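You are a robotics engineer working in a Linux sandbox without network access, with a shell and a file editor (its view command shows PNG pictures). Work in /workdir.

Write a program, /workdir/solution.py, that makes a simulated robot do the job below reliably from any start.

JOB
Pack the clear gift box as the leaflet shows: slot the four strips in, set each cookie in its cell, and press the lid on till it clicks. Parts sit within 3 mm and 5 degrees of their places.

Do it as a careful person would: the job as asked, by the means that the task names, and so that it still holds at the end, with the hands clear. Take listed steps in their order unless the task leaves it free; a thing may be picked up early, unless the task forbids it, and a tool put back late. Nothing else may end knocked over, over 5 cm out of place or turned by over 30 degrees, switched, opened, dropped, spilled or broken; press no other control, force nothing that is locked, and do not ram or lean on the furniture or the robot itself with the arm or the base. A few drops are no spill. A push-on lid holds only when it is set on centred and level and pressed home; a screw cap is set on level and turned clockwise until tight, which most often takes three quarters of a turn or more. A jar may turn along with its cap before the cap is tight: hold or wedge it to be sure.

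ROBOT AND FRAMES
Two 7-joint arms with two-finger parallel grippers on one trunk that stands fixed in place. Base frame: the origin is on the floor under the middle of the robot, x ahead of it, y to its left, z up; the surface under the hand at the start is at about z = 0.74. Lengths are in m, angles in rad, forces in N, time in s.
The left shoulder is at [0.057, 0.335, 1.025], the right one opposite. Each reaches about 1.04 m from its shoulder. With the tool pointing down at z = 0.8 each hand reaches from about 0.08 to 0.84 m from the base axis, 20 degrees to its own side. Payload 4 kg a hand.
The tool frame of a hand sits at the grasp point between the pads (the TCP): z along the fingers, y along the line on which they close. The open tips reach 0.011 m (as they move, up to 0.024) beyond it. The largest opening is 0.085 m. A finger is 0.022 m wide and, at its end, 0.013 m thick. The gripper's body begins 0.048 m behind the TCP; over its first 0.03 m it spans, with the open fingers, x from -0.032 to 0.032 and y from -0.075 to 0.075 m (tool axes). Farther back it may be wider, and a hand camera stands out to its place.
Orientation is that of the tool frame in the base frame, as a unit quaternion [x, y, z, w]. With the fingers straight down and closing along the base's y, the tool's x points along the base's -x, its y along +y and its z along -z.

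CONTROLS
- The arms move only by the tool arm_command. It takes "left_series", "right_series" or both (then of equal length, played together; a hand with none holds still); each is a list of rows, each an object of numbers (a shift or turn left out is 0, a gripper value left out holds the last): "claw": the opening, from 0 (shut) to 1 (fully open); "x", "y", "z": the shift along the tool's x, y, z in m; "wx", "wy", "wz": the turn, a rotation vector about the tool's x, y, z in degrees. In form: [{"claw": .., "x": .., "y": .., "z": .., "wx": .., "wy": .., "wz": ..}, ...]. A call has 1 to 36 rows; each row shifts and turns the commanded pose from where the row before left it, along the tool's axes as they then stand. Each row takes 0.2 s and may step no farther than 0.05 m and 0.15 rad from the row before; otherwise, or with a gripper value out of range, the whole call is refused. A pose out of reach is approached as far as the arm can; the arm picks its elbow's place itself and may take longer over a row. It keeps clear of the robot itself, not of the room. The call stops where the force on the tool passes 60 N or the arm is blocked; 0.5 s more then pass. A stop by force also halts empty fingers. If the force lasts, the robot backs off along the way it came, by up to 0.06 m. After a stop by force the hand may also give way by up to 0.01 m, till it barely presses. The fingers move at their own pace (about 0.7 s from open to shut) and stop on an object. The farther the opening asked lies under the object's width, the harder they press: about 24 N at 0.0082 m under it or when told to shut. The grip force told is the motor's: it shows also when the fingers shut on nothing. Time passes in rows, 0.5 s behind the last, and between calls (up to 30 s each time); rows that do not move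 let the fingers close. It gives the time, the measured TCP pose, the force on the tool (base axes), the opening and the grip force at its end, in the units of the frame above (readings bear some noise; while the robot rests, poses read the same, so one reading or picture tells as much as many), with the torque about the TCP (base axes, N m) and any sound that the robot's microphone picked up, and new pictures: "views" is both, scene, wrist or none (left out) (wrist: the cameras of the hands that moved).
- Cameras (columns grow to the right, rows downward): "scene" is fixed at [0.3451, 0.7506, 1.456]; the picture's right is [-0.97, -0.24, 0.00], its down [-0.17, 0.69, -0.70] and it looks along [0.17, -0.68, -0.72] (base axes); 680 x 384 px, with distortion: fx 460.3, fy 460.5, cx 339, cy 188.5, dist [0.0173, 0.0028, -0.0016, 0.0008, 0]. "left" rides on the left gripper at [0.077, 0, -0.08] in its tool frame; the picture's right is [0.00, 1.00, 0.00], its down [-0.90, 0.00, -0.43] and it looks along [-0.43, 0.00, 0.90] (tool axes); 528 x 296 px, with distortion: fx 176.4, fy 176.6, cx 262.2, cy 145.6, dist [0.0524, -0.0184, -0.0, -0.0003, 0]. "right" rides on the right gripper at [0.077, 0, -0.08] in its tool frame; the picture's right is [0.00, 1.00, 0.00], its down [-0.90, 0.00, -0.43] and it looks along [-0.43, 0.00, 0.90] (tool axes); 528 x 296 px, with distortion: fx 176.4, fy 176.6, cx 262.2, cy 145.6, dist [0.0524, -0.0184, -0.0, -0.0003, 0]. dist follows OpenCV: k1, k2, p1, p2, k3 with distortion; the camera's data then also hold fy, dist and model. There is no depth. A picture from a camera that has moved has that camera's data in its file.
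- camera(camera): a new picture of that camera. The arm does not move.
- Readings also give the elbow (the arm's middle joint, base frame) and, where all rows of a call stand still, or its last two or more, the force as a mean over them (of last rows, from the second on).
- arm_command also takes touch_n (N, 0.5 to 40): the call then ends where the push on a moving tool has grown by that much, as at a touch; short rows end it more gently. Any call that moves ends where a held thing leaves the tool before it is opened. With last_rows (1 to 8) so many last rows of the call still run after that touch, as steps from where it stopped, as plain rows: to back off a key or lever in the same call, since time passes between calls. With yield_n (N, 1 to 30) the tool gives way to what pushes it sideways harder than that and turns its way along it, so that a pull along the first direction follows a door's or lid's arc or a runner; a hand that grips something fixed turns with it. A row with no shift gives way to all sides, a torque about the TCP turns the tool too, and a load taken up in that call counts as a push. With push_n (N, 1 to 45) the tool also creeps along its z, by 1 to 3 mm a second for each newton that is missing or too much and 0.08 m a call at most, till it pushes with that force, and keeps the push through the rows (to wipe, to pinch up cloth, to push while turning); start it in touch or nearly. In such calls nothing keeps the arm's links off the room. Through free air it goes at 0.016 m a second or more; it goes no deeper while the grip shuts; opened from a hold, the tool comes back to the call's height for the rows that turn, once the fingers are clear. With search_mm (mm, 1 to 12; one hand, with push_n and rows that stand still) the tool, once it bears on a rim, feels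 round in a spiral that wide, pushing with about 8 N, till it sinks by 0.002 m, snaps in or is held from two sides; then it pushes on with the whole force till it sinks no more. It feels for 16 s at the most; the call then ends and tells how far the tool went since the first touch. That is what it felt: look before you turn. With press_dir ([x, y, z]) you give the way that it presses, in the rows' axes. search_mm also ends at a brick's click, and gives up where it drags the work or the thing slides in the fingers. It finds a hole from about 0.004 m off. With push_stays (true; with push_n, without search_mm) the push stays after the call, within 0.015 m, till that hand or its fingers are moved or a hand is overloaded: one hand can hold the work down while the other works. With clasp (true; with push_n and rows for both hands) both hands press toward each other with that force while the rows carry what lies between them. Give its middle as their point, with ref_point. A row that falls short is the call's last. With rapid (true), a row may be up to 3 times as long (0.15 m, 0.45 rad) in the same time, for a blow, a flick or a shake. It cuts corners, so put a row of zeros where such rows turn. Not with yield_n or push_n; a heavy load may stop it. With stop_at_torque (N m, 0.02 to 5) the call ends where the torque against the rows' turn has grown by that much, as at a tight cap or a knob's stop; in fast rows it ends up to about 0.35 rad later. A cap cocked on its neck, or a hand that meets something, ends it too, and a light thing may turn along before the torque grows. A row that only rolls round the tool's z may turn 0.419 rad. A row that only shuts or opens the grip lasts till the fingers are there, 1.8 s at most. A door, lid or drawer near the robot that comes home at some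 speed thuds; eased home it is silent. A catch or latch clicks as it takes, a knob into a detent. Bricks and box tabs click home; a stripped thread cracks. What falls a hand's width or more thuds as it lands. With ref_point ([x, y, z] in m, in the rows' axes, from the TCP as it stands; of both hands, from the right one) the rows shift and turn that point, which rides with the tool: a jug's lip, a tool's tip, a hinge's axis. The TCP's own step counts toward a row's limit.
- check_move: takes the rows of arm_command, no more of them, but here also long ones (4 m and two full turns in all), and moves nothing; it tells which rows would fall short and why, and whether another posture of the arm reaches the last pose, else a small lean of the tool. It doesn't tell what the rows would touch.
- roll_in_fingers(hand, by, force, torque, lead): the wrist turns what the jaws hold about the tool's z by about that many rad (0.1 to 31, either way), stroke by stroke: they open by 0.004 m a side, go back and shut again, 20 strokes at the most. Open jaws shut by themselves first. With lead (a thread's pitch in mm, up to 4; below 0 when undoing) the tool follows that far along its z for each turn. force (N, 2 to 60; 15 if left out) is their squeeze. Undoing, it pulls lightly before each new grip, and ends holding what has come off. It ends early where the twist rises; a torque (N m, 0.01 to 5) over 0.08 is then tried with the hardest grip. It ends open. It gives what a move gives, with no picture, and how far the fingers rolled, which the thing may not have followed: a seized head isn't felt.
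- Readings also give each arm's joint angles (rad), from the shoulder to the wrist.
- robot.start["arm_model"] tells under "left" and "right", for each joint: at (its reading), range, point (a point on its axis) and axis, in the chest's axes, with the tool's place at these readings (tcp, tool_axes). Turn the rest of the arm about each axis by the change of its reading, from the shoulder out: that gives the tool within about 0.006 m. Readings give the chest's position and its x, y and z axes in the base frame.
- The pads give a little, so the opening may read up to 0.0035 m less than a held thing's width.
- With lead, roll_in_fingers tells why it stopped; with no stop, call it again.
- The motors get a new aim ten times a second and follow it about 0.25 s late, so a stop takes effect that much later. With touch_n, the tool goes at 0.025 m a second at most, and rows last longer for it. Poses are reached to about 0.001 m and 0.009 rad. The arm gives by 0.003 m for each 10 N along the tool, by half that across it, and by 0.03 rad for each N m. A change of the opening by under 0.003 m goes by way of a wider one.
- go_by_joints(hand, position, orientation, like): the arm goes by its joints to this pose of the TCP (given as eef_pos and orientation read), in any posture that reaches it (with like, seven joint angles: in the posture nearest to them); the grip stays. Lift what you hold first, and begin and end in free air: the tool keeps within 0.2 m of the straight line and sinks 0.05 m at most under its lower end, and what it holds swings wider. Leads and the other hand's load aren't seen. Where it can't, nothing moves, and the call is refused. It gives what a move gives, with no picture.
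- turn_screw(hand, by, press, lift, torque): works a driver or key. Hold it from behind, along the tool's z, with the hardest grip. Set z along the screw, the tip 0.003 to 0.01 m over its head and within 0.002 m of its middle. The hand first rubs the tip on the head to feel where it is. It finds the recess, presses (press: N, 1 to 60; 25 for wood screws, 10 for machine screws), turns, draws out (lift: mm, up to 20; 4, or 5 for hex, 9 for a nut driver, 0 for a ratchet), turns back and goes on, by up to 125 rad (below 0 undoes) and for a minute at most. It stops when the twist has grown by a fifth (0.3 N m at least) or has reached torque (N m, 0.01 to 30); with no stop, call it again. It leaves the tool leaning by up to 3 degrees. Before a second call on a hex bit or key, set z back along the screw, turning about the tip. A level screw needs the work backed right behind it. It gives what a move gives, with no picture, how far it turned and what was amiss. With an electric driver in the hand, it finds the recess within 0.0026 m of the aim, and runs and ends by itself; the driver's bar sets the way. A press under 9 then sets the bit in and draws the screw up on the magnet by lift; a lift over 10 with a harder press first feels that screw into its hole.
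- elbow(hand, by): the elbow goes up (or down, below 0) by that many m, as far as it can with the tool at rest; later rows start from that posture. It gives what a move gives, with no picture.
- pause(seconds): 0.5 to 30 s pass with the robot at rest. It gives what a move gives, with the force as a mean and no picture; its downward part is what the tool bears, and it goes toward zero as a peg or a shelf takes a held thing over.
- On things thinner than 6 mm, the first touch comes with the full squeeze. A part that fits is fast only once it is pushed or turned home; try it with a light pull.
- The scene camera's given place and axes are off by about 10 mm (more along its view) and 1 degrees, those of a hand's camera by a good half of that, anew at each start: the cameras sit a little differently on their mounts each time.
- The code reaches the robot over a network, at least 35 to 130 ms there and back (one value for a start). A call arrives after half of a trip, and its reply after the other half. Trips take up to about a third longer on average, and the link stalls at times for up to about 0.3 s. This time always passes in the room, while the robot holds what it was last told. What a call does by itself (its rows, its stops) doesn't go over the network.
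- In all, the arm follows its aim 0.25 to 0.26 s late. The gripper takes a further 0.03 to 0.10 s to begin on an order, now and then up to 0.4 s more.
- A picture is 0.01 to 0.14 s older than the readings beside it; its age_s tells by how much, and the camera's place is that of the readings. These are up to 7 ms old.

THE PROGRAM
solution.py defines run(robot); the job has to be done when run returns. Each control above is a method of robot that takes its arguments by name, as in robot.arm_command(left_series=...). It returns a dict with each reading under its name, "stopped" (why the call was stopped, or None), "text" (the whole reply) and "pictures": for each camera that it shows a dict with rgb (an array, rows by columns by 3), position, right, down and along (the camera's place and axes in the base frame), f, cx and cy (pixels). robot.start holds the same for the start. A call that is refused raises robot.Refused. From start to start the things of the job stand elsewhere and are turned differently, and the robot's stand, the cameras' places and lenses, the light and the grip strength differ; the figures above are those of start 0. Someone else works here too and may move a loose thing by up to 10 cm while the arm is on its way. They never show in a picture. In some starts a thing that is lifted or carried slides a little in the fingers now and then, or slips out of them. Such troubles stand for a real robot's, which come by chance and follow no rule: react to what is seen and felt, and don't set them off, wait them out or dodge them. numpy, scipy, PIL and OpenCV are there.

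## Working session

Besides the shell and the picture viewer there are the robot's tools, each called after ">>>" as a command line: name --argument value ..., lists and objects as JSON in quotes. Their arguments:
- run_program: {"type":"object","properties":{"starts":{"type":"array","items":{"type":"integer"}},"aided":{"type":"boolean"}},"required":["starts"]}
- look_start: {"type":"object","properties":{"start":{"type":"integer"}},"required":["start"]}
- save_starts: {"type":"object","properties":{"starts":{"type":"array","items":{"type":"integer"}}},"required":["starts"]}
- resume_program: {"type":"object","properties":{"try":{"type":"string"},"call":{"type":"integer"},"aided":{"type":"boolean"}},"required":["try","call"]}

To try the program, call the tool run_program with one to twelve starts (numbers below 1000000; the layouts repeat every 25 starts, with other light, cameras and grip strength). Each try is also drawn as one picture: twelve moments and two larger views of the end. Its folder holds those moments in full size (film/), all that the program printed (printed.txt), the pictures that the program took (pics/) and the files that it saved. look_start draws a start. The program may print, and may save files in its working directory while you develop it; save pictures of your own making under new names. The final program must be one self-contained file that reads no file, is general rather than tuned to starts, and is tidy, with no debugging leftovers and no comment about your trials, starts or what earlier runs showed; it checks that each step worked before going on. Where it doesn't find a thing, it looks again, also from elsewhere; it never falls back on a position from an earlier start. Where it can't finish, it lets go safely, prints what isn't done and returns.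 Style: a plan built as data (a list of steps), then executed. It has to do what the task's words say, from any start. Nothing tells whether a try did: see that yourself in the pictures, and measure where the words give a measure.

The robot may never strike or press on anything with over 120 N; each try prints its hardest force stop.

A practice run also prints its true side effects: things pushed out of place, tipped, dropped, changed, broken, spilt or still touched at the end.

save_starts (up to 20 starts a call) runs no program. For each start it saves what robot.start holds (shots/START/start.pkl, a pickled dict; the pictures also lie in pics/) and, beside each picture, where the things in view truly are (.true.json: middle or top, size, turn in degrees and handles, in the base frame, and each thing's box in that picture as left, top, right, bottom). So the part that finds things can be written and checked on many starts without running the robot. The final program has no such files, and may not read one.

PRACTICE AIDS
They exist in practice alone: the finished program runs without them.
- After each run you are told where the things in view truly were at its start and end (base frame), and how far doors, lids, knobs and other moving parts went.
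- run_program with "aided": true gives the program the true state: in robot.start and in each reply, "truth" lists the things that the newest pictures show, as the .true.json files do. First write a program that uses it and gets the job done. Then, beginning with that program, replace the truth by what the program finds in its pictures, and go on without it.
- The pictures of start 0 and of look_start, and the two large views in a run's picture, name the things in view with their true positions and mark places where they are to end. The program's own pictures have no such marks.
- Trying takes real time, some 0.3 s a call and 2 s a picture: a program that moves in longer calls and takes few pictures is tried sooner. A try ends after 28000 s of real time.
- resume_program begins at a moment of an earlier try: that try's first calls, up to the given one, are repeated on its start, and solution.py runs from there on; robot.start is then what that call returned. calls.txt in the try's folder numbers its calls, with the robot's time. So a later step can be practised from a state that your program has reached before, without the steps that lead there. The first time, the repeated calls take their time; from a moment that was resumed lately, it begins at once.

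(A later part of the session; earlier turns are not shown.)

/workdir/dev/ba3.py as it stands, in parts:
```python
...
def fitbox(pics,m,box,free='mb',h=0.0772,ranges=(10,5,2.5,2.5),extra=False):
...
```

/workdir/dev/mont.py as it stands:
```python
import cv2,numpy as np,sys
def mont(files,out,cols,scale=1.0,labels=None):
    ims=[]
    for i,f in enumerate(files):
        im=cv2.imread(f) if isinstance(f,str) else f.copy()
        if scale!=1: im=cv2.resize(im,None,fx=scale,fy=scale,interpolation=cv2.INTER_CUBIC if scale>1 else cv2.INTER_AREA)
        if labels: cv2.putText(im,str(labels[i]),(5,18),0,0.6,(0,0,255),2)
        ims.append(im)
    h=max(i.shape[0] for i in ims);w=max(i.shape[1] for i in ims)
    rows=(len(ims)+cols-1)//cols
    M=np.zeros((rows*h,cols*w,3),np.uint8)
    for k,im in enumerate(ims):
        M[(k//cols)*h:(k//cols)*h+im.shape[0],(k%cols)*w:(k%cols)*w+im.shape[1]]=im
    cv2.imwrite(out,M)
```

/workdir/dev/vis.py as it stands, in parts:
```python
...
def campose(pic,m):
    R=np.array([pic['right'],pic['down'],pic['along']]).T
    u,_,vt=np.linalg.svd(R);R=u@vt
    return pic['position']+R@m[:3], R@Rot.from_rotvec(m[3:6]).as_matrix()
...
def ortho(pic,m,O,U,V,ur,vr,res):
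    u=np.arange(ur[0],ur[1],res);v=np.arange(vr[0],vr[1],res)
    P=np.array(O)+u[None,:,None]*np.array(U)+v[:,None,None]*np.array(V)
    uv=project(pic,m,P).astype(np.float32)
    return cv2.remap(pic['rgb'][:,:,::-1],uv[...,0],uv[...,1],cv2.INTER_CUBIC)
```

>>> run_program --starts '[3,5,6,14,23,24]'

```text
start 3: the program ran to its end; ended at 17 s after 11 calls; force stops 0; side effects: none; picture: runs/009_start3/film.png
truly, at the start (base frame, m): 
truly, at the end (base frame, m): 
left 3.5 [-0.707, 0.569, -0.876, 1.485, 0.176, 1.248, 1.438] [0.2238, 0.4799, 1.3845] [0.5203 0.3302 1.0004] None
right 7.3 [-0.689, 0.557, -0.84, 1.485, 0.152, 1.246, 1.459] [0.2235, -0.4757, 1.3843] [ 0.52   -0.3303  1.0001] None
[-0.161, 0.585, -0.806, 1.428, 0.202, 1.152, 0.976] [-0.845, 0.625, -0.866, 1.396, 0.208, 1.333, 1.599]

start 5: the program ran to its end; ended at 15 s after 11 calls; force stops 0; side effects: none; picture: runs/009_start5/film.png
truly, at the start (base frame, m): 
truly, at the end (base frame, m): 
left 3.9 [-0.686, 0.557, -0.834, 1.484, 0.148, 1.248, 1.464] [0.2244, 0.4736, 1.384] [0.5201 0.3304 1.0002] None
right 7.7 [-0.691, 0.555, -0.843, 1.489, 0.154, 1.243, 1.456] [0.223, -0.4741, 1.3861] [ 0.52   -0.3303  1.0003] None
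[-0.143, 0.579, -0.784, 1.412, 0.19, 1.164, 0.983] [-0.827, 0.614, -0.826, 1.389, 0.178, 1.337, 1.627]

start 6: the program ran to its end; ended at 14 s after 11 calls; force stops 0; side effects: none; picture: runs/009_start6/film.png
truly, at the start (base frame, m): 
truly, at the end (base frame, m): 
left 3.7 [-0.686, 0.559, -0.841, 1.485, 0.154, 1.248, 1.456] [0.2253, 0.4764, 1.3839] [0.5197 0.3297 1.    ] None
right 7.3 [-0.702, 0.567, -0.869, 1.485, 0.171, 1.248, 1.44] [0.223, -0.4798, 1.3833] [ 0.52   -0.33    0.9998] None
[-0.152, 0.592, -0.799, 1.419, 0.206, 1.157, 0.97] [-0.848, 0.616, -0.841, 1.41, 0.19, 1.323, 1.625]

start 14: the program ran to its end; ended at 17 s after 11 calls; force stops 0; side effects: none; picture: runs/009_start14/film.png
truly, at the start (base frame, m): 
truly, at the end (base frame, m): 
left 4.1 [-0.695, 0.565, -0.852, 1.482, 0.161, 1.25, 1.454] [0.2214, 0.478, 1.3822] [0.5205 0.3303 1.    ] None
right 8.1 [-0.695, 0.562, -0.852, 1.485, 0.157, 1.248, 1.456] [0.2267, -0.4768, 1.3839] [ 0.5199 -0.3296  1.0003] None
[-0.161, 0.578, -0.792, 1.428, 0.188, 1.154, 0.993] [-0.822, 0.613, -0.822, 1.391, 0.178, 1.335, 1.625]

start 23: the program ran to its end; ended at 15 s after 11 calls; force stops 0; side effects: none; picture: runs/009_start23/film.png
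truly, at the start (base frame, m): 
truly, at the end (base frame, m): 
left 3.8 [-0.689, 0.564, -0.846, 1.482, 0.157, 1.253, 1.454] [0.2261, 0.4776, 1.3825] [0.5198 0.3299 1.    ] None
right 7.5 [-0.695, 0.557, -0.848, 1.489, 0.155, 1.243, 1.454] [0.2222, -0.4742, 1.3838] [ 0.5199 -0.3298  1.0003] None
[-0.147, 0.585, -0.784, 1.422, 0.194, 1.154, 0.981] [-0.84, 0.611, -0.833, 1.407, 0.182, 1.326, 1.625]

start 24: the program ran to its end; ended at 15 s after 11 calls; force stops 0; side effects: none; picture: runs/009_start24/film.png
truly, at the start (base frame, m): 
truly, at the end (base frame, m): 
left 3.8 [-0.698, 0.562, -0.857, 1.487, 0.162, 1.246, 1.45] [0.2243, 0.4765, 1.3834] [0.5197 0.3306 1.0001] None
right 7.9 [-0.693, 0.557, -0.846, 1.489, 0.154, 1.243, 1.459] [0.2218, -0.4728, 1.3846] [ 0.5202 -0.33    1.0006] None
[-0.152, 0.578, -0.784, 1.431, 0.188, 1.15, 0.988] [-0.836, 0.611, -0.829, 1.398, 0.178, 1.332, 1.628]
```

>>> run_program --starts '[25,26,27,29,32,33,34,35,36,37]'

```text
start 25: the program ran to its end; ended at 16 s after 11 calls; force stops 0; side effects: none; picture: runs/010_start25/film.png
truly, at the start (base frame, m): clear gift box middle [0.453, 0.119, 0.758], turned -87.0 degrees; red divider strip middle [0.632, 0.225, 0.76], turned -72.0 degrees; red divider strip middle [0.664, 0.235, 0.76], turned -72.0 degrees; red divider strip middle [0.695, 0.245, 0.76], turned -72.0 degrees; red divider strip middle [0.727, 0.255, 0.76], turned -72.0 degrees; white sugar cookie middle [0.371, -0.147, 0.753], turned -7.0 degrees; yellow pineapple cookie middle [0.556, -0.184, 0.753], turned 94.0 degrees; yellow pineapple cookie middle [0.568, -0.008, 0.757], turned -157.0 degrees; yellow pineapple cookie middle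 [0.686, 0.074, 0.753], turned -41.0 degrees; yellow pineapple cookie middle [0.622, 0.092, 0.753], turned 75.0 degrees; brown cocoa cookie middle [0.447, -0.039, 0.757], turned 90.0 degrees; brown cocoa cookie middle [0.435, -0.188, 0.753], turned -86.0 degrees; brown cocoa cookie middle [0.692, -0.021, 0.757], turned 144.0 degrees; brown cocoa cookie middle [0.78, -0.119, 0.753], turned -171.0 degrees; clear square lid middle [0.495, 0.342, 0.76], turned 2.0 degrees; blue grooved ring middle [0.533, -0.281, 0.765], turned -90.0 degrees
truly, at the end (base frame, m): clear gift box middle [0.453, 0.119, 0.758], turned -87.0 degrees; red divider strip middle [0.632, 0.225, 0.76], turned -72.0 degrees; red divider strip middle [0.664, 0.235, 0.76], turned -72.0 degrees; red divider strip middle [0.695, 0.245, 0.76], turned -72.0 degrees; red divider strip middle [0.727, 0.255, 0.76], turned -72.0 degrees; white sugar cookie middle [0.371, -0.147, 0.753], turned -7.0 degrees; yellow pineapple cookie middle [0.556, -0.184, 0.753], turned 94.0 degrees; yellow pineapple cookie middle [0.568, -0.008, 0.757], turned -157.0 degrees; yellow pineapple cookie middle [0.686, 0.074, 0.753], turned -41.0 degrees; yellow pineapple cookie middle [0.622, 0.092, 0.753], turned 75.0 degrees; brown cocoa cookie middle [0.447, -0.039, 0.757], turned 90.0 degrees; brown cocoa cookie middle [0.435, -0.188, 0.753], turned -86.0 degrees; brown cocoa cookie middle [0.692, -0.021, 0.757], turned 144.0 degrees; brown cocoa cookie middle [0.78, -0.119, 0.753], turned -171.0 degrees; clear square lid middle [0.495, 0.342, 0.76], turned 2.0 degrees; long cookie tray middle [0.558, -0.057, 0.744], turned -90.0 degrees
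left 4.2 [-0.689, 0.557, -0.84, 1.489, 0.152, 1.243, 1.456] [0.2255, 0.4743, 1.3849] [0.5196 0.33   0.9996] None
right 8.0 [-0.688, 0.557, -0.84, 1.484, 0.152, 1.246, 1.461] [0.2246, -0.4741, 1.3862] [ 0.5206 -0.3302  1.0005] None
[-0.157, 0.586, -0.803, 1.424, 0.202, 1.152, 0.979] [-0.84, 0.614, -0.836, 1.398, 0.185, 1.33, 1.621]

start 26: the program ran to its end; ended at 16 s after 11 calls; force stops 0; side effects: none; picture: runs/010_start26/film.png
truly, at the start (base frame, m): clear gift box middle [0.358, -0.011, 0.758], turned -90.0 degrees; red divider strip middle [0.521, 0.102, 0.76], turned -76.0 degrees; red divider strip middle [0.553, 0.11, 0.76], turned -76.0 degrees; red divider strip middle [0.585, 0.118, 0.76], turned -76.0 degrees; red divider strip middle [0.617, 0.127, 0.76], turned -76.0 degrees; white sugar cookie middle [0.499, -0.011, 0.753], turned 19.0 degrees; yellow pineapple cookie middle [0.565, -0.187, 0.757], turned -25.0 degrees; yellow pineapple cookie middle [0.381, -0.21, 0.757], turned 165.0 degrees; yellow pineapple cookie middle [0.329, -0.327, 0.753], turned -138.0 degrees; yellow pineapple cookie middle [0.452, -0.181, 0.757], turned -130.0 degrees; brown cocoa cookie middle [0.264, -0.259, 0.753], turned 110.0 degrees; brown cocoa cookie middle [0.725, -0.28, 0.753], turned -175.0 degrees; brown cocoa cookie middle [0.512, -0.331, 0.753], turned 151.0 degrees; brown cocoa cookie middle [0.636, -0.327, 0.753], turned -167.0 degrees; clear square lid middle [0.361, 0.188, 0.76], turned -96.0 degrees; wooden strip rack middle [0.569, 0.114, 0.749], turned -76.0 degrees
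truly, at the end (base frame, m): clear gift box middle [0.358, -0.011, 0.758], turned -90.0 degrees; red divider strip middle [0.521, 0.102, 0.76], turned -76.0 degrees; red divider strip middle [0.553, 0.11, 0.76], turned -76.0 degrees; red divider strip middle [0.585, 0.118, 0.76], turned -76.0 degrees; red divider strip middle [0.617, 0.127, 0.76], turned -76.0 degrees; white sugar cookie middle [0.499, -0.011, 0.753], turned 19.0 degrees; yellow pineapple cookie middle [0.565, -0.187, 0.757], turned -25.0 degrees; yellow pineapple cookie middle [0.381, -0.21, 0.757], turned 165.0 degrees; yellow pineapple cookie middle [0.329, -0.327, 0.753], turned -138.0 degrees; yellow pineapple cookie middle [0.452, -0.181, 0.757], turned -130.0 degrees; brown cocoa cookie middle [0.264, -0.259, 0.753], turned 110.0 degrees; brown cocoa cookie middle [0.725, -0.28, 0.753], turned -175.0 degrees; brown cocoa cookie middle [0.512, -0.331, 0.753], turned 151.0 degrees; brown cocoa cookie middle [0.636, -0.327, 0.753], turned -167.0 degrees; clear square lid middle [0.361, 0.188, 0.76], turned -96.0 degrees; vanilla dough round middle [0.488, 0.464, 0.758], turned -90.0 degrees
left 3.7 [-0.698, 0.56, -0.852, 1.491, 0.159, 1.241, 1.449] [0.2244, 0.477, 1.3825] [0.5197 0.3305 0.9999] None
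right 7.3 [-0.705, 0.567, -0.871, 1.487, 0.173, 1.248, 1.442] [0.2246, -0.4803, 1.3779] [ 0.52   -0.3306  1.    ] None
[-0.162, 0.586, -0.806, 1.422, 0.204, 1.155, 0.977] [-0.836, 0.602, -0.827, 1.407, 0.175, 1.325, 1.623]

start 27: the program ran to its end; ended at 14 s after 11 calls; force stops 0; side effects: none; picture: runs/010_start27/film.png
truly, at the start (base frame, m): clear gift box middle [0.426, 0.082, 0.758], turned -98.0 degrees; red divider strip middle [0.557, 0.163, 0.76], turned -98.0 degrees; red divider strip middle [0.59, 0.158, 0.76], turned -98.0 degrees; red divider strip middle [0.623, 0.154, 0.76], turned -98.0 degrees; red divider strip middle [0.655, 0.15, 0.76], turned -98.0 degrees; white sugar cookie middle [0.494, -0.134, 0.757], turned -116.0 degrees; yellow pineapple cookie middle [0.553, 0.038, 0.753], turned -177.0 degrees; yellow pineapple cookie middle [0.372, -0.233, 0.753], turned 81.0 degrees; yellow pineapple cookie middle [0.768, -0.18, 0.753], turned -115.0 degrees; yellow pineapple cookie middle [0.549, -0.234, 0.753], turned -146.0 degrees; brown cocoa cookie middle [0.368, -0.091, 0.757], turned 46.0 degrees; brown cocoa cookie middle [0.415, -0.153, 0.757], turned 81.0 degrees; brown cocoa cookie middle [0.635, -0.249, 0.753], turned -65.0 degrees; brown cocoa cookie middle [0.651, 0.015, 0.753], turned -39.0 degrees; clear square lid middle [0.419, 0.302, 0.76], turned 5.0 degrees; blue grooved ring middle [0.483, -0.331, 0.765], turned -90.0 degrees
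truly, at the end (base frame, m): clear gift box middle [0.426, 0.082, 0.758], turned -98.0 degrees; red divider strip middle [0.557, 0.163, 0.76], turned -98.0 degrees; red divider strip middle [0.59, 0.158, 0.76], turned -98.0 degrees; red divider strip middle [0.623, 0.154, 0.76], turned -98.0 degrees; red divider strip middle [0.655, 0.15, 0.76], turned -98.0 degrees; white sugar cookie middle [0.494, -0.134, 0.757], turned -116.0 degrees; yellow pineapple cookie middle [0.553, 0.038, 0.753], turned -177.0 degrees; yellow pineapple cookie middle [0.768, -0.18, 0.753], turned -115.0 degrees; yellow pineapple cookie middle [0.549, -0.234, 0.753], turned -146.0 degrees; brown cocoa cookie middle [0.368, -0.091, 0.757], turned 46.0 degrees; brown cocoa cookie middle [0.415, -0.153, 0.757], turned 81.0 degrees; brown cocoa cookie middle [0.635, -0.249, 0.753], turned -65.0 degrees; brown cocoa cookie middle [0.651, 0.015, 0.753], turned -39.0 degrees; clear square lid middle [0.419, 0.302, 0.76], turned 5.0 degrees; long cookie tray middle [0.508, -0.107, 0.744], turned -90.0 degrees; vanilla dough round middle [0.538, 0.564, 0.758], turned -90.0 degrees
left 3.9 [-0.684, 0.555, -0.833, 1.485, 0.152, 1.246, 1.459] [0.2241, 0.4746, 1.3848] [0.5199 0.3306 1.    ] None
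right 7.6 [-0.681, 0.559, -0.829, 1.482, 0.147, 1.251, 1.463] [0.2259, -0.4717, 1.3833] [ 0.5203 -0.3303  0.9997] None
[-0.147, 0.586, -0.787, 1.419, 0.194, 1.161, 0.983] [-0.843, 0.611, -0.838, 1.403, 0.182, 1.33, 1.625]

start 29: the program ran to its end; ended at 16 s after 11 calls; force stops 0; side effects: none; picture: runs/010_start29/film.png
truly, at the start (base frame, m): clear gift box middle [0.373, 0.056, 0.758], turned -113.0 degrees; red divider strip middle [0.528, 0.182, 0.76], turned -108.0 degrees; red divider strip middle [0.56, 0.172, 0.76], turned -108.0 degrees; red divider strip middle [0.591, 0.162, 0.76], turned -108.0 degrees; red divider strip middle [0.623, 0.152, 0.76], turned -108.0 degrees; white sugar cookie middle [0.262, -0.09, 0.753], turned -108.0 degrees; yellow pineapple cookie middle [0.548, -0.202, 0.757], turned 31.0 degrees; yellow pineapple cookie middle [0.462, -0.18, 0.757], turned 98.0 degrees; yellow pineapple cookie middle [0.725, -0.189, 0.753], turned 96.0 degrees; yellow pineapple cookie middle [0.577, 0.019, 0.753], turned 135.0 degrees; brown cocoa cookie middle [0.395, -0.122, 0.757], turned 66.0 degrees; brown cocoa cookie middle [0.346, -0.273, 0.753], turned 109.0 degrees; brown cocoa cookie middle [0.65, -0.012, 0.753], turned 125.0 degrees; brown cocoa cookie middle [0.437, -0.272, 0.753], turned -68.0 degrees; clear square lid middle [0.38, 0.274, 0.76], turned 175.0 degrees; wooden strip rack middle [0.575, 0.167, 0.749], turned -108.0 degrees
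truly, at the end (base frame, m): clear gift box middle [0.373, 0.056, 0.758], turned -113.0 degrees; red divider strip middle [0.528, 0.182, 0.76], turned -108.0 degrees; red divider strip middle [0.56, 0.172, 0.76], turned -108.0 degrees; red divider strip middle [0.591, 0.162, 0.76], turned -108.0 degrees; red divider strip middle [0.623, 0.152, 0.76], turned -108.0 degrees; white sugar cookie middle [0.262, -0.09, 0.753], turned -108.0 degrees; yellow pineapple cookie middle [0.548, -0.202, 0.757], turned 31.0 degrees; yellow pineapple cookie middle [0.462, -0.18, 0.757], turned 98.0 degrees; yellow pineapple cookie middle [0.725, -0.189, 0.753], turned 96.0 degrees; yellow pineapple cookie middle [0.577, 0.019, 0.753], turned 135.0 degrees; brown cocoa cookie middle [0.395, -0.122, 0.757], turned 66.0 degrees; brown cocoa cookie middle [0.346, -0.273, 0.753], turned 109.0 degrees; brown cocoa cookie middle [0.65, -0.012, 0.753], turned 125.0 degrees; brown cocoa cookie middle [0.437, -0.272, 0.753], turned -68.0 degrees; clear square lid middle [0.38, 0.274, 0.76], turned 175.0 degrees; vanilla dough round middle [0.488, 0.514, 0.758], turned -90.0 degrees
left 4.5 [-0.691, 0.557, -0.845, 1.489, 0.157, 1.243, 1.454] [0.2213, 0.4746, 1.3844] [0.52   0.3302 0.9999] None
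right 8.3 [-0.693, 0.564, -0.853, 1.484, 0.164, 1.25, 1.449] [0.2282, -0.4763, 1.3843] [ 0.5205 -0.3302  0.9999] None
[-0.148, 0.586, -0.789, 1.419, 0.199, 1.159, 0.979] [-0.822, 0.607, -0.817, 1.398, 0.175, 1.33, 1.625]

start 32: the program ran to its end; ended at 16 s after 11 calls; force stops 0; side effects: none; picture: runs/010_start32/film.png
truly, at the start (base frame, m): clear gift box middle [0.482, 0.073, 0.758], turned -4.0 degrees; red divider strip middle [0.616, 0.188, 0.76], turned -92.0 degrees; red divider strip middle [0.649, 0.187, 0.76], turned -92.0 degrees; red divider strip middle [0.682, 0.185, 0.76], turned -92.0 degrees; red divider strip middle [0.715, 0.184, 0.76], turned -92.0 degrees; white sugar cookie middle [0.66, -0.305, 0.753], turned -69.0 degrees; yellow pineapple cookie middle [0.395, -0.257, 0.753], turned 90.0 degrees; yellow pineapple cookie middle [0.61, -0.023, 0.753], turned 151.0 degrees; yellow pineapple cookie middle [0.416, -0.111, 0.757], turned 172.0 degrees; yellow pineapple cookie middle [0.707, -0.045, 0.753], turned -79.0 degrees; brown cocoa cookie middle [0.531, -0.296, 0.753], turned 105.0 degrees; brown cocoa cookie middle [0.464, -0.303, 0.753], turned -178.0 degrees; brown cocoa cookie middle [0.498, -0.127, 0.757], turned 121.0 degrees; brown cocoa cookie middle [0.762, -0.023, 0.753], turned 98.0 degrees; clear square lid middle [0.495, 0.29, 0.76], turned -90.0 degrees; blue grooved ring middle [0.533, -0.381, 0.765], turned -90.0 degrees
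truly, at the end (base frame, m): clear gift box middle [0.482, 0.073, 0.758], turned -4.0 degrees; red divider strip middle [0.616, 0.188, 0.76], turned -92.0 degrees; red divider strip middle [0.649, 0.187, 0.76], turned -92.0 degrees; red divider strip middle [0.682, 0.185, 0.76], turned -92.0 degrees; red divider strip middle [0.715, 0.184, 0.76], turned -92.0 degrees; white sugar cookie middle [0.66, -0.305, 0.753], turned -69.0 degrees; yellow pineapple cookie middle [0.395, -0.257, 0.753], turned 90.0 degrees; yellow pineapple cookie middle [0.61, -0.023, 0.753], turned 151.0 degrees; yellow pineapple cookie middle [0.416, -0.111, 0.757], turned 172.0 degrees; yellow pineapple cookie middle [0.707, -0.045, 0.753], turned -79.0 degrees; brown cocoa cookie middle [0.531, -0.296, 0.753], turned 105.0 degrees; brown cocoa cookie middle [0.464, -0.303, 0.753], turned -178.0 degrees; brown cocoa cookie middle [0.498, -0.127, 0.757], turned 121.0 degrees; brown cocoa cookie middle [0.762, -0.023, 0.753], turned 98.0 degrees; clear square lid middle [0.495, 0.29, 0.76], turned -90.0 degrees; cocoa dough round middle [0.513, 0.514, 0.758], turned -90.0 degrees
left 4.4 [-0.689, 0.56, -0.843, 1.484, 0.155, 1.248, 1.454] [0.228, 0.4765, 1.3838] [0.5198 0.3298 1.0002] None
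right 8.2 [-0.691, 0.56, -0.843, 1.484, 0.154, 1.248, 1.456] [0.2247, -0.477, 1.3829] [ 0.5201 -0.3302  1.0002] None
[-0.148, 0.581, -0.782, 1.421, 0.188, 1.159, 0.986] [-0.824, 0.609, -0.815, 1.405, 0.175, 1.323, 1.627]

start 33: the program ran to its end; ended at 18 s after 11 calls; force stops 0; side effects: none; picture: runs/010_start33/film.png
truly, at the start (base frame, m): clear gift box middle [0.372, 0.076, 0.758], turned -98.0 degrees; red divider strip middle [0.55, 0.126, 0.76], turned -86.0 degrees; red divider strip middle [0.583, 0.129, 0.76], turned -86.0 degrees; red divider strip middle [0.616, 0.131, 0.76], turned -86.0 degrees; red divider strip middle [0.649, 0.133, 0.76], turned -86.0 degrees; white sugar cookie middle [0.522, -0.122, 0.757], turned -113.0 degrees; yellow pineapple cookie middle [0.439, -0.279, 0.753], turned 162.0 degrees; yellow pineapple cookie middle [0.35, -0.199, 0.757], turned -153.0 degrees; yellow pineapple cookie middle [0.607, -0.292, 0.753], turned -99.0 degrees; yellow pineapple cookie middle [0.677, -0.163, 0.753], turned 137.0 degrees; brown cocoa cookie middle [0.271, -0.208, 0.753], turned 107.0 degrees; brown cocoa cookie middle [0.524, -0.289, 0.753], turned 119.0 degrees; brown cocoa cookie middle [0.317, -0.276, 0.753], turned -6.0 degrees; brown cocoa cookie middle [0.519, -0.018, 0.753], turned 80.0 degrees; clear square lid middle [0.416, 0.31, 0.76], turned 10.0 degrees; blue grooved ring middle [0.433, -0.381, 0.765], turned -90.0 degrees
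truly, at the end (base frame, m): clear gift box middle [0.372, 0.076, 0.758], turned -98.0 degrees; red divider strip middle [0.55, 0.126, 0.76], turned -86.0 degrees; red divider strip middle [0.583, 0.129, 0.76], turned -86.0 degrees; red divider strip middle [0.616, 0.131, 0.76], turned -86.0 degrees; red divider strip middle [0.649, 0.133, 0.76], turned -86.0 degrees; white sugar cookie middle [0.522, -0.122, 0.757], turned -113.0 degrees; yellow pineapple cookie middle [0.439, -0.279, 0.753], turned 162.0 degrees; yellow pineapple cookie middle [0.35, -0.199, 0.757], turned -153.0 degrees; yellow pineapple cookie middle [0.607, -0.292, 0.753], turned -99.0 degrees; yellow pineapple cookie middle [0.677, -0.163, 0.753], turned 137.0 degrees; brown cocoa cookie middle [0.271, -0.208, 0.753], turned 107.0 degrees; brown cocoa cookie middle [0.524, -0.289, 0.753], turned 119.0 degrees; brown cocoa cookie middle [0.519, -0.018, 0.753], turned 80.0 degrees; clear square lid middle [0.416, 0.31, 0.76], turned 10.0 degrees; vanilla dough round middle [0.488, 0.514, 0.758], turned -90.0 degrees; long cookie tray middle [0.458, -0.157, 0.744], turned -90.0 degrees
left 3.7 [-0.689, 0.559, -0.841, 1.487, 0.152, 1.244, 1.459] [0.2258, 0.4743, 1.3836] [0.5196 0.3303 0.9994] None
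right 7.5 [-0.695, 0.571, -0.862, 1.477, 0.171, 1.258, 1.443] [0.2282, -0.4805, 1.3815] [ 0.5203 -0.3302  0.9998] None
[-0.161, 0.588, -0.799, 1.424, 0.197, 1.154, 0.979] [-0.836, 0.609, -0.838, 1.401, 0.183, 1.332, 1.618]

start 34: the program ran to its end; ended at 15 s after 11 calls; force stops 0; side effects: none; picture: runs/010_start34/film.png
truly, at the start (base frame, m): clear gift box middle [0.5, 0.151, 0.758], turned -98.0 degrees; red divider strip middle [0.661, 0.252, 0.76], turned -79.0 degrees; red divider strip middle [0.694, 0.258, 0.76], turned -79.0 degrees; red divider strip middle [0.726, 0.264, 0.76], turned -79.0 degrees; red divider strip middle [0.758, 0.27, 0.76], turned -79.0 degrees; white sugar cookie middle [0.629, -0.086, 0.757], turned 8.0 degrees; yellow pineapple cookie middle [0.58, -0.172, 0.753], turned -129.0 degrees; yellow pineapple cookie middle [0.684, -0.163, 0.753], turned -53.0 degrees; yellow pineapple cookie middle [0.62, -0.028, 0.757], turned -55.0 degrees; yellow pineapple cookie middle [0.768, -0.217, 0.753], turned -51.0 degrees; brown cocoa cookie middle [0.648, 0.098, 0.753], turned 8.0 degrees; brown cocoa cookie middle [0.456, -0.189, 0.753], turned 71.0 degrees; brown cocoa cookie middle [0.512, -0.066, 0.757], turned 174.0 degrees; brown cocoa cookie middle [0.747, 0.069, 0.753], turned -72.0 degrees; clear square lid middle [0.545, 0.442, 0.76], turned -91.0 degrees; yellow fluted disc middle [0.497, -0.281, 0.761], turned -90.0 degrees
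truly, at the end (base frame, m): clear gift box middle [0.5, 0.151, 0.758], turned -98.0 degrees; red divider strip middle [0.661, 0.252, 0.76], turned -79.0 degrees; red divider strip middle [0.694, 0.258, 0.76], turned -79.0 degrees; red divider strip middle [0.726, 0.264, 0.76], turned -79.0 degrees; red divider strip middle [0.758, 0.27, 0.76], turned -79.0 degrees; white sugar cookie middle [0.629, -0.086, 0.757], turned 8.0 degrees; yellow pineapple cookie middle [0.58, -0.172, 0.753], turned -129.0 degrees; yellow pineapple cookie middle [0.684, -0.163, 0.753], turned -53.0 degrees; yellow pineapple cookie middle [0.62, -0.028, 0.757], turned -55.0 degrees; yellow pineapple cookie middle [0.768, -0.217, 0.753], turned -51.0 degrees; brown cocoa cookie middle [0.648, 0.098, 0.753], turned 8.0 degrees; brown cocoa cookie middle [0.456, -0.189, 0.753], turned 71.0 degrees; brown cocoa cookie middle [0.512, -0.066, 0.757], turned 174.0 degrees; brown cocoa cookie middle [0.747, 0.069, 0.753], turned -72.0 degrees; clear square lid middle [0.545, 0.442, 0.76], turned -91.0 degrees; long cookie tray middle [0.588, -0.04, 0.744], turned -94.0 degrees
left 4.1 [-0.686, 0.557, -0.84, 1.485, 0.154, 1.248, 1.454] [0.2269, 0.4719, 1.382] [0.5199 0.3297 1.0002] None
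right 7.9 [-0.688, 0.555, -0.836, 1.489, 0.15, 1.244, 1.461] [0.2195, -0.4745, 1.3837] [ 0.5197 -0.3306  1.    ] None
[-0.154, 0.588, -0.798, 1.412, 0.204, 1.164, 0.977] [-0.836, 0.616, -0.841, 1.389, 0.187, 1.34, 1.616]

start 35: the program ran to its end; ended at 16 s after 11 calls; force stops 0; side effects: none; picture: runs/010_start35/film.png
truly, at the start (base frame, m): clear gift box middle [0.469, 0.145, 0.758], turned 169.0 degrees; red divider strip middle [0.647, 0.21, 0.76], turned -82.0 degrees; red divider strip middle [0.679, 0.215, 0.76], turned -82.0 degrees; red divider strip middle [0.712, 0.219, 0.76], turned -82.0 degrees; red divider strip middle [0.745, 0.224, 0.76], turned -82.0 degrees; white sugar cookie middle [0.631, 0.063, 0.753], turned 63.0 degrees; yellow pineapple cookie middle [0.371, -0.046, 0.753], turned -52.0 degrees; yellow pineapple cookie middle [0.475, -0.071, 0.757], turned 96.0 degrees; yellow pineapple cookie middle [0.433, -0.184, 0.753], turned 121.0 degrees; yellow pineapple cookie middle [0.681, -0.028, 0.757], turned 25.0 degrees; brown cocoa cookie middle [0.748, -0.173, 0.753], turned 120.0 degrees; brown cocoa cookie middle [0.526, -0.169, 0.753], turned 112.0 degrees; brown cocoa cookie middle [0.554, -0.061, 0.757], turned -141.0 degrees; brown cocoa cookie middle [0.676, -0.189, 0.753], turned 29.0 degrees; clear square lid middle [0.464, 0.364, 0.76], turned 81.0 degrees; long cookie tray middle [0.558, -0.057, 0.744], turned -90.0 degrees
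truly, at the end (base frame, m): clear gift box middle [0.469, 0.145, 0.758], turned 169.0 degrees; red divider strip middle [0.647, 0.21, 0.76], turned -82.0 degrees; red divider strip middle [0.679, 0.215, 0.76], turned -82.0 degrees; red divider strip middle [0.712, 0.219, 0.76], turned -82.0 degrees; red divider strip middle [0.745, 0.224, 0.76], turned -82.0 degrees; white sugar cookie middle [0.631, 0.063, 0.753], turned 63.0 degrees; yellow pineapple cookie middle [0.371, -0.046, 0.753], turned -52.0 degrees; yellow pineapple cookie middle [0.475, -0.071, 0.757], turned 96.0 degrees; yellow pineapple cookie middle [0.433, -0.184, 0.753], turned 121.0 degrees; yellow pineapple cookie middle [0.681, -0.028, 0.757], turned 25.0 degrees; brown cocoa cookie middle [0.748, -0.173, 0.753], turned 120.0 degrees; brown cocoa cookie middle [0.526, -0.169, 0.753], turned 112.0 degrees; brown cocoa cookie middle [0.554, -0.061, 0.757], turned -141.0 degrees; brown cocoa cookie middle [0.676, -0.189, 0.753], turned 29.0 degrees; clear square lid middle [0.464, 0.364, 0.76], turned 81.0 degrees; long cookie tray middle [0.558, -0.057, 0.744], turned -90.0 degrees
left 4.1 [-0.691, 0.559, -0.845, 1.485, 0.154, 1.246, 1.459] [0.2246, 0.4754, 1.3839] [0.5201 0.3301 1.0005] None
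right 7.9 [-0.695, 0.562, -0.85, 1.485, 0.159, 1.246, 1.45] [0.2233, -0.4785, 1.3833] [ 0.5201 -0.3309  0.9998] None
[-0.152, 0.583, -0.787, 1.424, 0.194, 1.154, 0.983] [-0.834, 0.611, -0.834, 1.401, 0.183, 1.33, 1.623]

start 36: the program ran to its end; ended at 31 s after 11 calls; force stops 0; side effects: none; picture: runs/010_start36/film.png
truly, at the start (base frame, m): clear gift box middle [0.502, 0.184, 0.758], turned -6.0 degrees; red divider strip middle [0.684, 0.332, 0.76], turned -98.0 degrees; red divider strip middle [0.716, 0.327, 0.76], turned -98.0 degrees; red divider strip middle [0.749, 0.322, 0.76], turned -98.0 degrees; red divider strip middle [0.782, 0.318, 0.76], turned -98.0 degrees; white sugar cookie middle [0.573, -0.13, 0.753], turned 160.0 degrees; yellow pineapple cookie middle [0.593, 0.029, 0.757], turned 145.0 degrees; yellow pineapple cookie middle [0.753, 0.023, 0.757], turned 77.0 degrees; yellow pineapple cookie middle [0.824, -0.102, 0.753], turned -50.0 degrees; yellow pineapple cookie middle [0.663, 0.042, 0.757], turned 27.0 degrees; brown cocoa cookie middle [0.66, -0.159, 0.753], turned -93.0 degrees; brown cocoa cookie middle [0.757, -0.151, 0.753], turned 155.0 degrees; brown cocoa cookie middle [0.732, 0.154, 0.753], turned 142.0 degrees; brown cocoa cookie middle [0.792, 0.091, 0.753], turned -90.0 degrees; clear square lid middle [0.526, 0.402, 0.76], turned -77.0 degrees; green dotted ring middle [0.497, -0.403, 0.765], turned -90.0 degrees
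truly, at the end (base frame, m): clear gift box middle [0.502, 0.184, 0.758], turned -6.0 degrees; red divider strip middle [0.684, 0.332, 0.76], turned -98.0 degrees; red divider strip middle [0.716, 0.327, 0.76], turned -98.0 degrees; red divider strip middle [0.749, 0.322, 0.76], turned -98.0 degrees; red divider strip middle [0.782, 0.318, 0.76], turned -98.0 degrees; white sugar cookie middle [0.573, -0.13, 0.753], turned 160.0 degrees; yellow pineapple cookie middle [0.593, 0.029, 0.757], turned 145.0 degrees; yellow pineapple cookie middle [0.753, 0.023, 0.757], turned 77.0 degrees; yellow pineapple cookie middle [0.824, -0.102, 0.753], turned -50.0 degrees; yellow pineapple cookie middle [0.663, 0.042, 0.757], turned 27.0 degrees; brown cocoa cookie middle [0.66, -0.159, 0.753], turned -93.0 degrees; brown cocoa cookie middle [0.757, -0.151, 0.753], turned 155.0 degrees; brown cocoa cookie middle [0.732, 0.154, 0.753], turned 142.0 degrees; brown cocoa cookie middle [0.792, 0.091, 0.753], turned -90.0 degrees; clear square lid middle [0.526, 0.402, 0.76], turned -77.0 degrees; yellow fluted disc middle [0.497, -0.231, 0.761], turned -90.0 degrees
left 12.4 [-0.691, 0.562, -0.846, 1.482, 0.157, 1.248, 1.452] [0.2229, 0.476, 1.3832] [0.5204 0.3301 0.9998] None
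right 24.2 [-0.686, 0.562, -0.841, 1.478, 0.155, 1.255, 1.452] [0.226, -0.4761, 1.383] [ 0.5201 -0.3296  1.0005] None
[-0.15, 0.581, -0.785, 1.428, 0.185, 1.152, 0.986] [-0.829, 0.602, -0.819, 1.403, 0.169, 1.332, 1.627]

start 37: the program ran to its end; ended at 15 s after 11 calls; force stops 0; side effects: none; picture: runs/010_start37/film.png
truly, at the start (base frame, m): clear gift box middle [0.364, 0.137, 0.758], turned -91.0 degrees; red divider strip middle [0.503, 0.21, 0.76], turned -93.0 degrees; red divider strip middle [0.536, 0.208, 0.76], turned -93.0 degrees; red divider strip middle [0.569, 0.206, 0.76], turned -93.0 degrees; red divider strip middle [0.602, 0.205, 0.76], turned -93.0 degrees; white sugar cookie middle [0.578, 0.035, 0.753], turned 36.0 degrees; yellow pineapple cookie middle [0.277, -0.083, 0.753], turned -114.0 degrees; yellow pineapple cookie middle [0.463, -0.152, 0.753], turned -174.0 degrees; yellow pineapple cookie middle [0.364, -0.079, 0.757], turned -62.0 degrees; yellow pineapple cookie middle [0.501, 0.062, 0.753], turned -55.0 degrees; brown cocoa cookie middle [0.527, -0.195, 0.753], turned 105.0 degrees; brown cocoa cookie middle [0.519, -0.03, 0.757], turned -95.0 degrees; brown cocoa cookie middle [0.328, -0.017, 0.757], turned 121.0 degrees; brown cocoa cookie middle [0.56, 0.093, 0.753], turned 90.0 degrees; clear square lid middle [0.37, 0.409, 0.76], turned 167.0 degrees; long cookie tray middle [0.458, -0.057, 0.744], turned -90.0 degrees
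truly, at the end (base frame, m): clear gift box middle [0.364, 0.137, 0.758], turned -91.0 degrees; red divider strip middle [0.503, 0.21, 0.76], turned -93.0 degrees; red divider strip middle [0.536, 0.208, 0.76], turned -93.0 degrees; red divider strip middle [0.569, 0.206, 0.76], turned -93.0 degrees; red divider strip middle [0.602, 0.205, 0.76], turned -93.0 degrees; white sugar cookie middle [0.578, 0.035, 0.753], turned 36.0 degrees; yellow pineapple cookie middle [0.277, -0.083, 0.753], turned -114.0 degrees; yellow pineapple cookie middle [0.463, -0.152, 0.753], turned -174.0 degrees; yellow pineapple cookie middle [0.364, -0.079, 0.757], turned -62.0 degrees; yellow pineapple cookie middle [0.501, 0.062, 0.753], turned -55.0 degrees; brown cocoa cookie middle [0.527, -0.195, 0.753], turned 105.0 degrees; brown cocoa cookie middle [0.519, -0.03, 0.757], turned -95.0 degrees; brown cocoa cookie middle [0.328, -0.017, 0.757], turned 121.0 degrees; brown cocoa cookie middle [0.56, 0.093, 0.753], turned 90.0 degrees; clear square lid middle [0.37, 0.409, 0.76], turned 167.0 degrees; long cookie tray middle [0.458, -0.057, 0.744], turned -90.0 degrees
left 4.1 [-0.695, 0.562, -0.852, 1.484, 0.159, 1.25, 1.45] [0.2268, 0.4774, 1.3845] [0.5198 0.3301 1.0001] None
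right 7.9 [-0.688, 0.557, -0.838, 1.487, 0.15, 1.244, 1.456] [0.2248, -0.4754, 1.3834] [ 0.5201 -0.33    0.9998] None
[-0.154, 0.59, -0.801, 1.421, 0.208, 1.155, 0.969] [-0.84, 0.616, -0.843, 1.398, 0.187, 1.333, 1.618]
```

```bash
cd /workdir/dev; cat > sv1.py <<'E'
from vis import *
from mont import mont
import glob,sys
ims=[];lab=[]
for f in sorted(glob.glob('../runs/*/survey.pkl')):
    d=pickle.load(open(f,'rb'));s=f.split('start')[1].split('/')[0]
    V=[d['L'][0],d['L'][1],d['R'][1],d['R'][0]]
    O=[ortho(v['pic'],np.zeros(6),[0,0,0.75],[0,-1,0],[-1,0,0],(-0.62,0.48),(-1.0,-0.15),0.0022) for v in V]
    out=O[0].copy();y=0.62-np.arange(out.shape[1])*0.0022
    for o,lim in zip(O[1:],(0.27,0.06,-0.17)): out[:,y<lim]=o[:,y<lim]
    ims.append(out);lab.append(s)
mont(ims,'m1.png',4,1,lab)
E
python3 sv1.py
```

```text
(no output)
```

View /workdir/dev/m1.png

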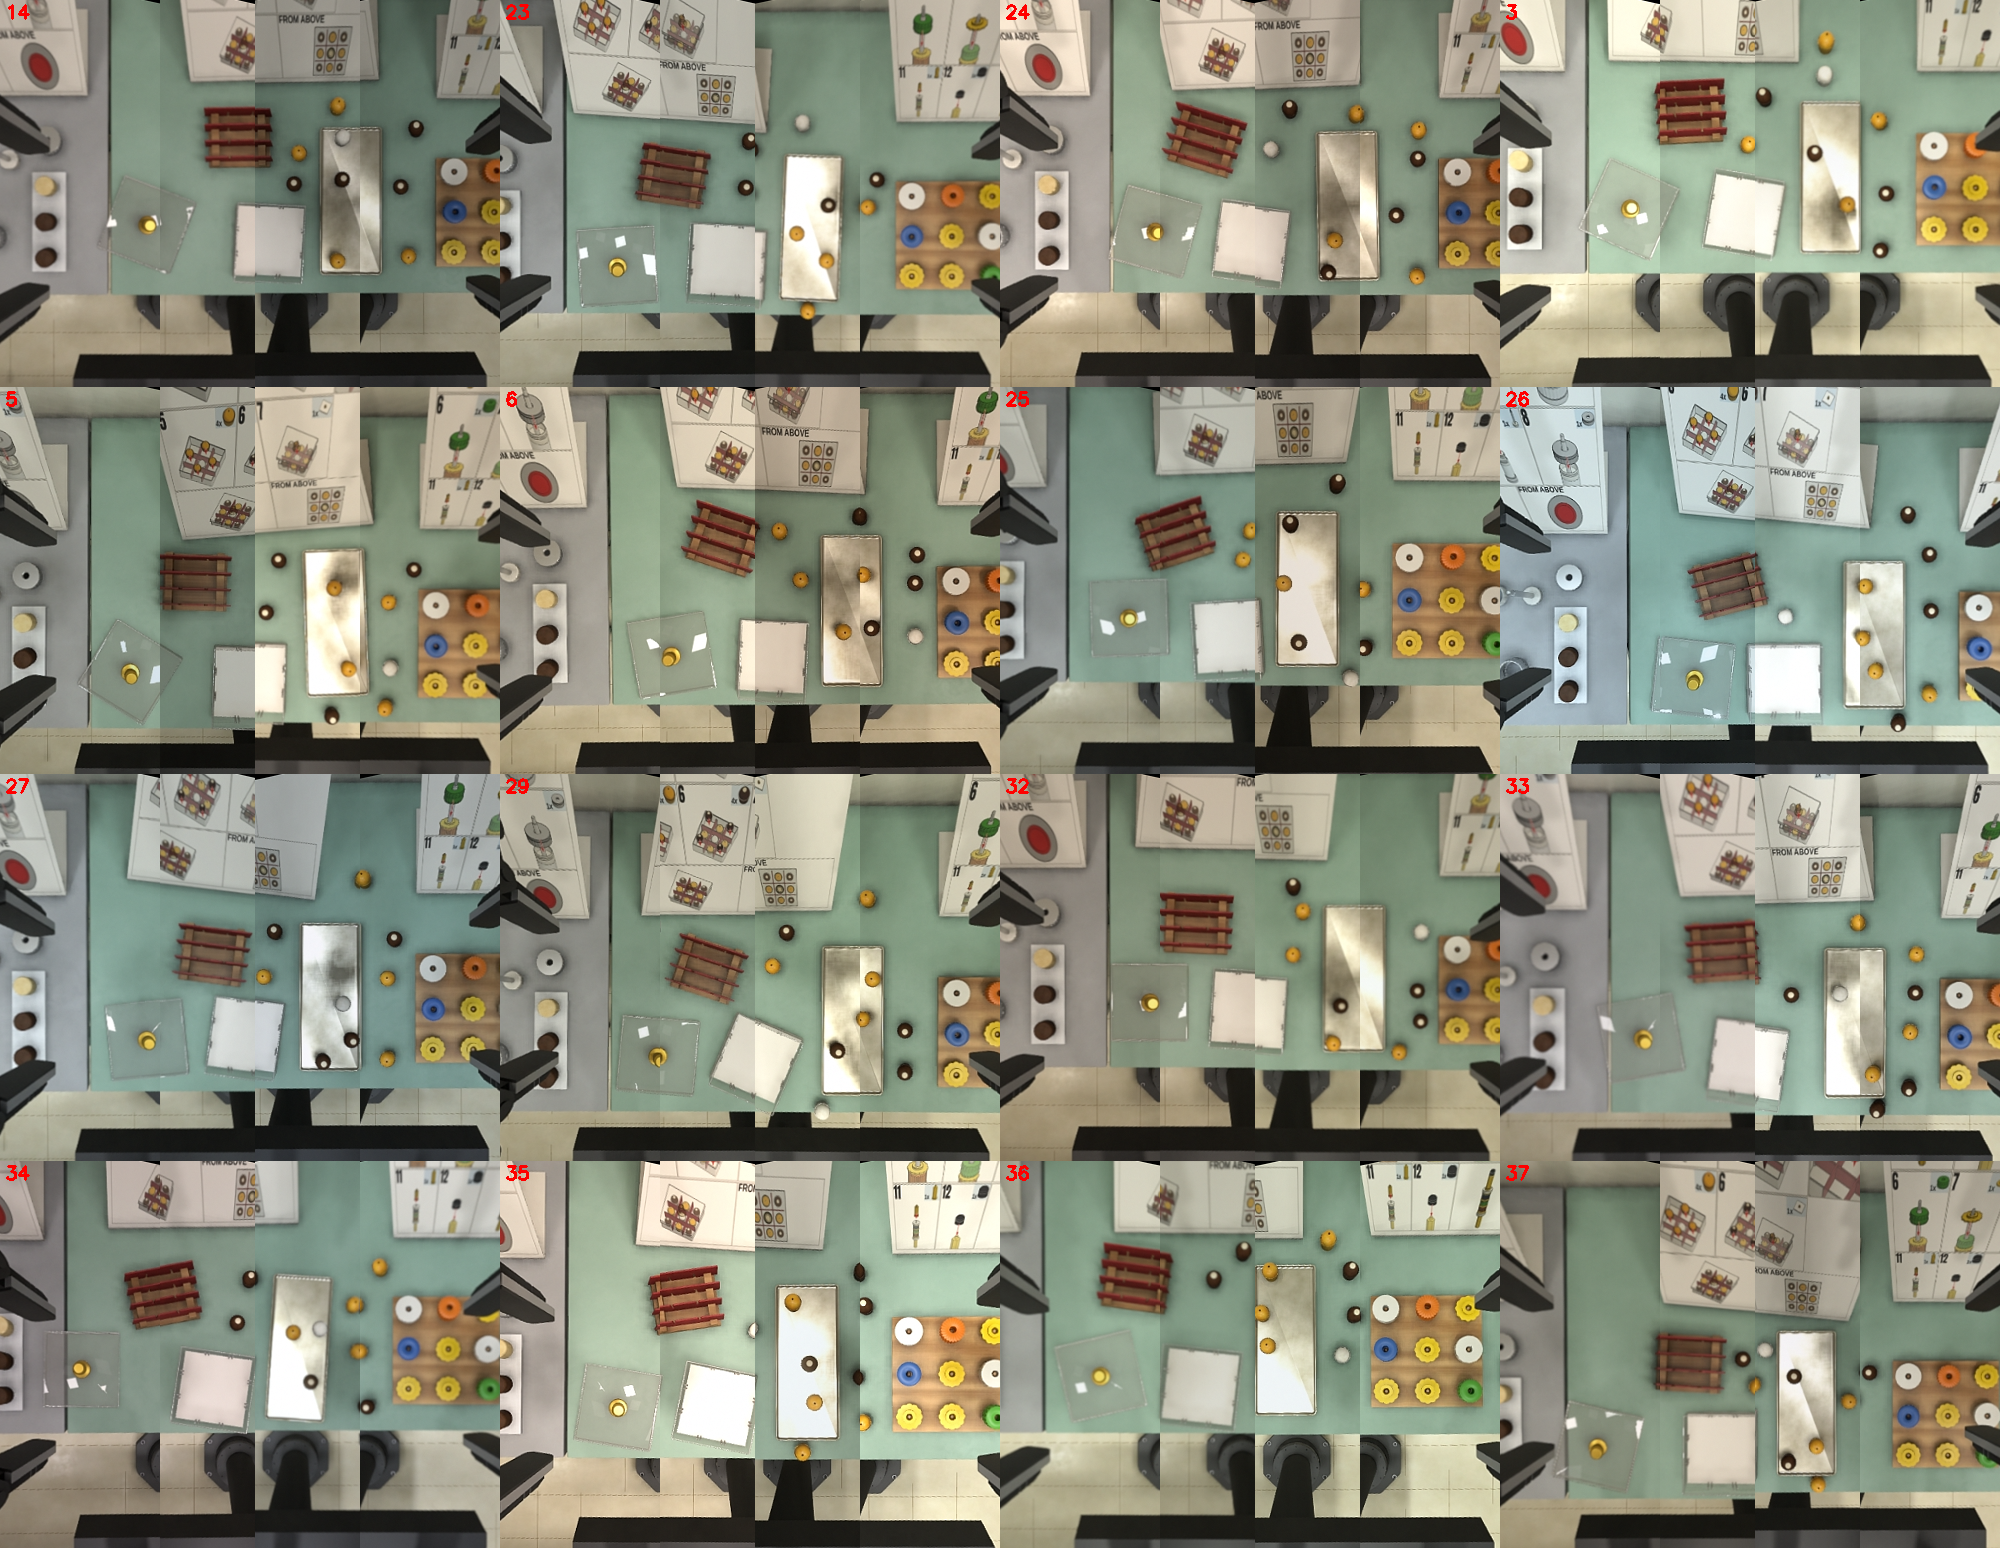

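```bash
cd /workdir/dev; cat > ba4.py <<'E'
from ba3 import *
import copy
a=np.radians(25.5)
M=np.array([[0,1,0],[-np.cos(a),0,-np.sin(a)],[-np.sin(a),0,np.cos(a)]]).T
for k,nm in enumerate(['left','right']):
    V=pickle.load(open(f'../runs/006_start0/{nm}.pkl','rb'))
    A=np.vstack([np.c_[l['R'],np.eye(3)] for l in V]);y=np.concatenate([l['pic']['position']-l['p'] for l in V])
    s=np.linalg.lstsq(A,y,rcond=None)[0];print(s*1000,(A@s-y).reshape(-1,3).std(0)*1000)
    y0=np.load(f'y006_{k}.npy')
    for wp,wr in[(0,0),(.5,0),(1,0),(.5,.5),(1,1)]:
        pics=[]
        for l in V:
            if l['tag']!='box': continue
            pic=dict(l['pic']);c,R=campose(pic,np.zeros(6));c=c-s[3:]
            pic['position']=c+wp*(l['p']+R@M.T@s[:3]-c)
            pic['right'],pic['down'],pic['along']=(R@Rot.from_rotvec(wr*Rot.from_matrix(R.T@l['R']@M).as_rotvec()).as_matrix()).T
            pics.append(pic)
        print(wp,wr,end=' ');fitbox(pics,y0[:6],y0[6:10],'mz',ranges=(4,2.5))
E
python3 ba4.py | sed 's/  */ /g'
```

```text
[ 77.0356 -0.1175 -80.4518 -0.318 0.9265 -0.0346] [0.3226 0.1778 0.2996]
0 0 mz 1104 0.111 [-2.3517 -4.2959 0.2664] [ 0.0942 -0.1279 0.2802] [452.5237 118.4796 745.3433] 3.694 77.2 [0. 0. 0.]
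0.5 0 mz 1104 0.102 [-2.5437 -4.0418 0.2186] [ 0.1507 -0.1102 0.3398] [452.562 118.5535 745.4243] 3.645 77.2 [0. 0. 0.]
1 0 mz 1104 0.139 [-2.7301 -3.9601 0.175 ] [ 0.1788 -0.0892 0.3918] [452.5633 118.586 745.4657] 3.605 77.2 [0. 0. 0.]
0.5 0.5 mz 1104 0.114 [-2.3358 -4.22 0.299 ] [ 0.1057 -0.1797 0.4451] [452.5876 118.688 745.3308] 3.564 77.2 [0. 0. 0.]
1 1 mz 1104 0.154 [-2.4034 -4.2113 0.2281] [ 0.1076 -0.2015 0.5382] [452.5818 118.845 745.3981] 3.519 77.2 [0. 0. 0.]
[ 77.0508 0.0885 -79.9999 1.229 0.3079 -0.5877] [0.1703 0.2709 0.1473]
0 0 mz 639 0.1 [ -2.524 5.074 -10.3444] [-0.6375 -0.1453 -0.0307] [452.3391 118.3508 745.6236] 3.398 77.2 [0. 0. 0.]
0.5 0 mz 639 0.091 [-2.4534 4.9452 -9.8883] [-0.6306 -0.1959 0.0956] [452.4047 118.3511 745.2333] 3.259 77.2 [0. 0. 0.]
1 0 mz 639 0.103 [-2.4094 4.8235 -9.5209] [-0.6304 -0.2412 0.2116] [452.4828 118.3558 744.9349] 3.13 77.2 [0. 0. 0.]
0.5 0.5 mz 639 0.095 [-2.4872 4.7319 -9.6366] [-0.6802 -0.1427 -0.1806] [452.5354 118.4657 744.9893] 3.564 77.2 [0. 0. 0.]
1 1 mz 639 0.149 [-2.3697 4.439 -9.0091] [-0.7245 -0.162 -0.2963] [452.7461 118.6085 744.4299] 3.693 77.2 [0. 0. 0.]
```

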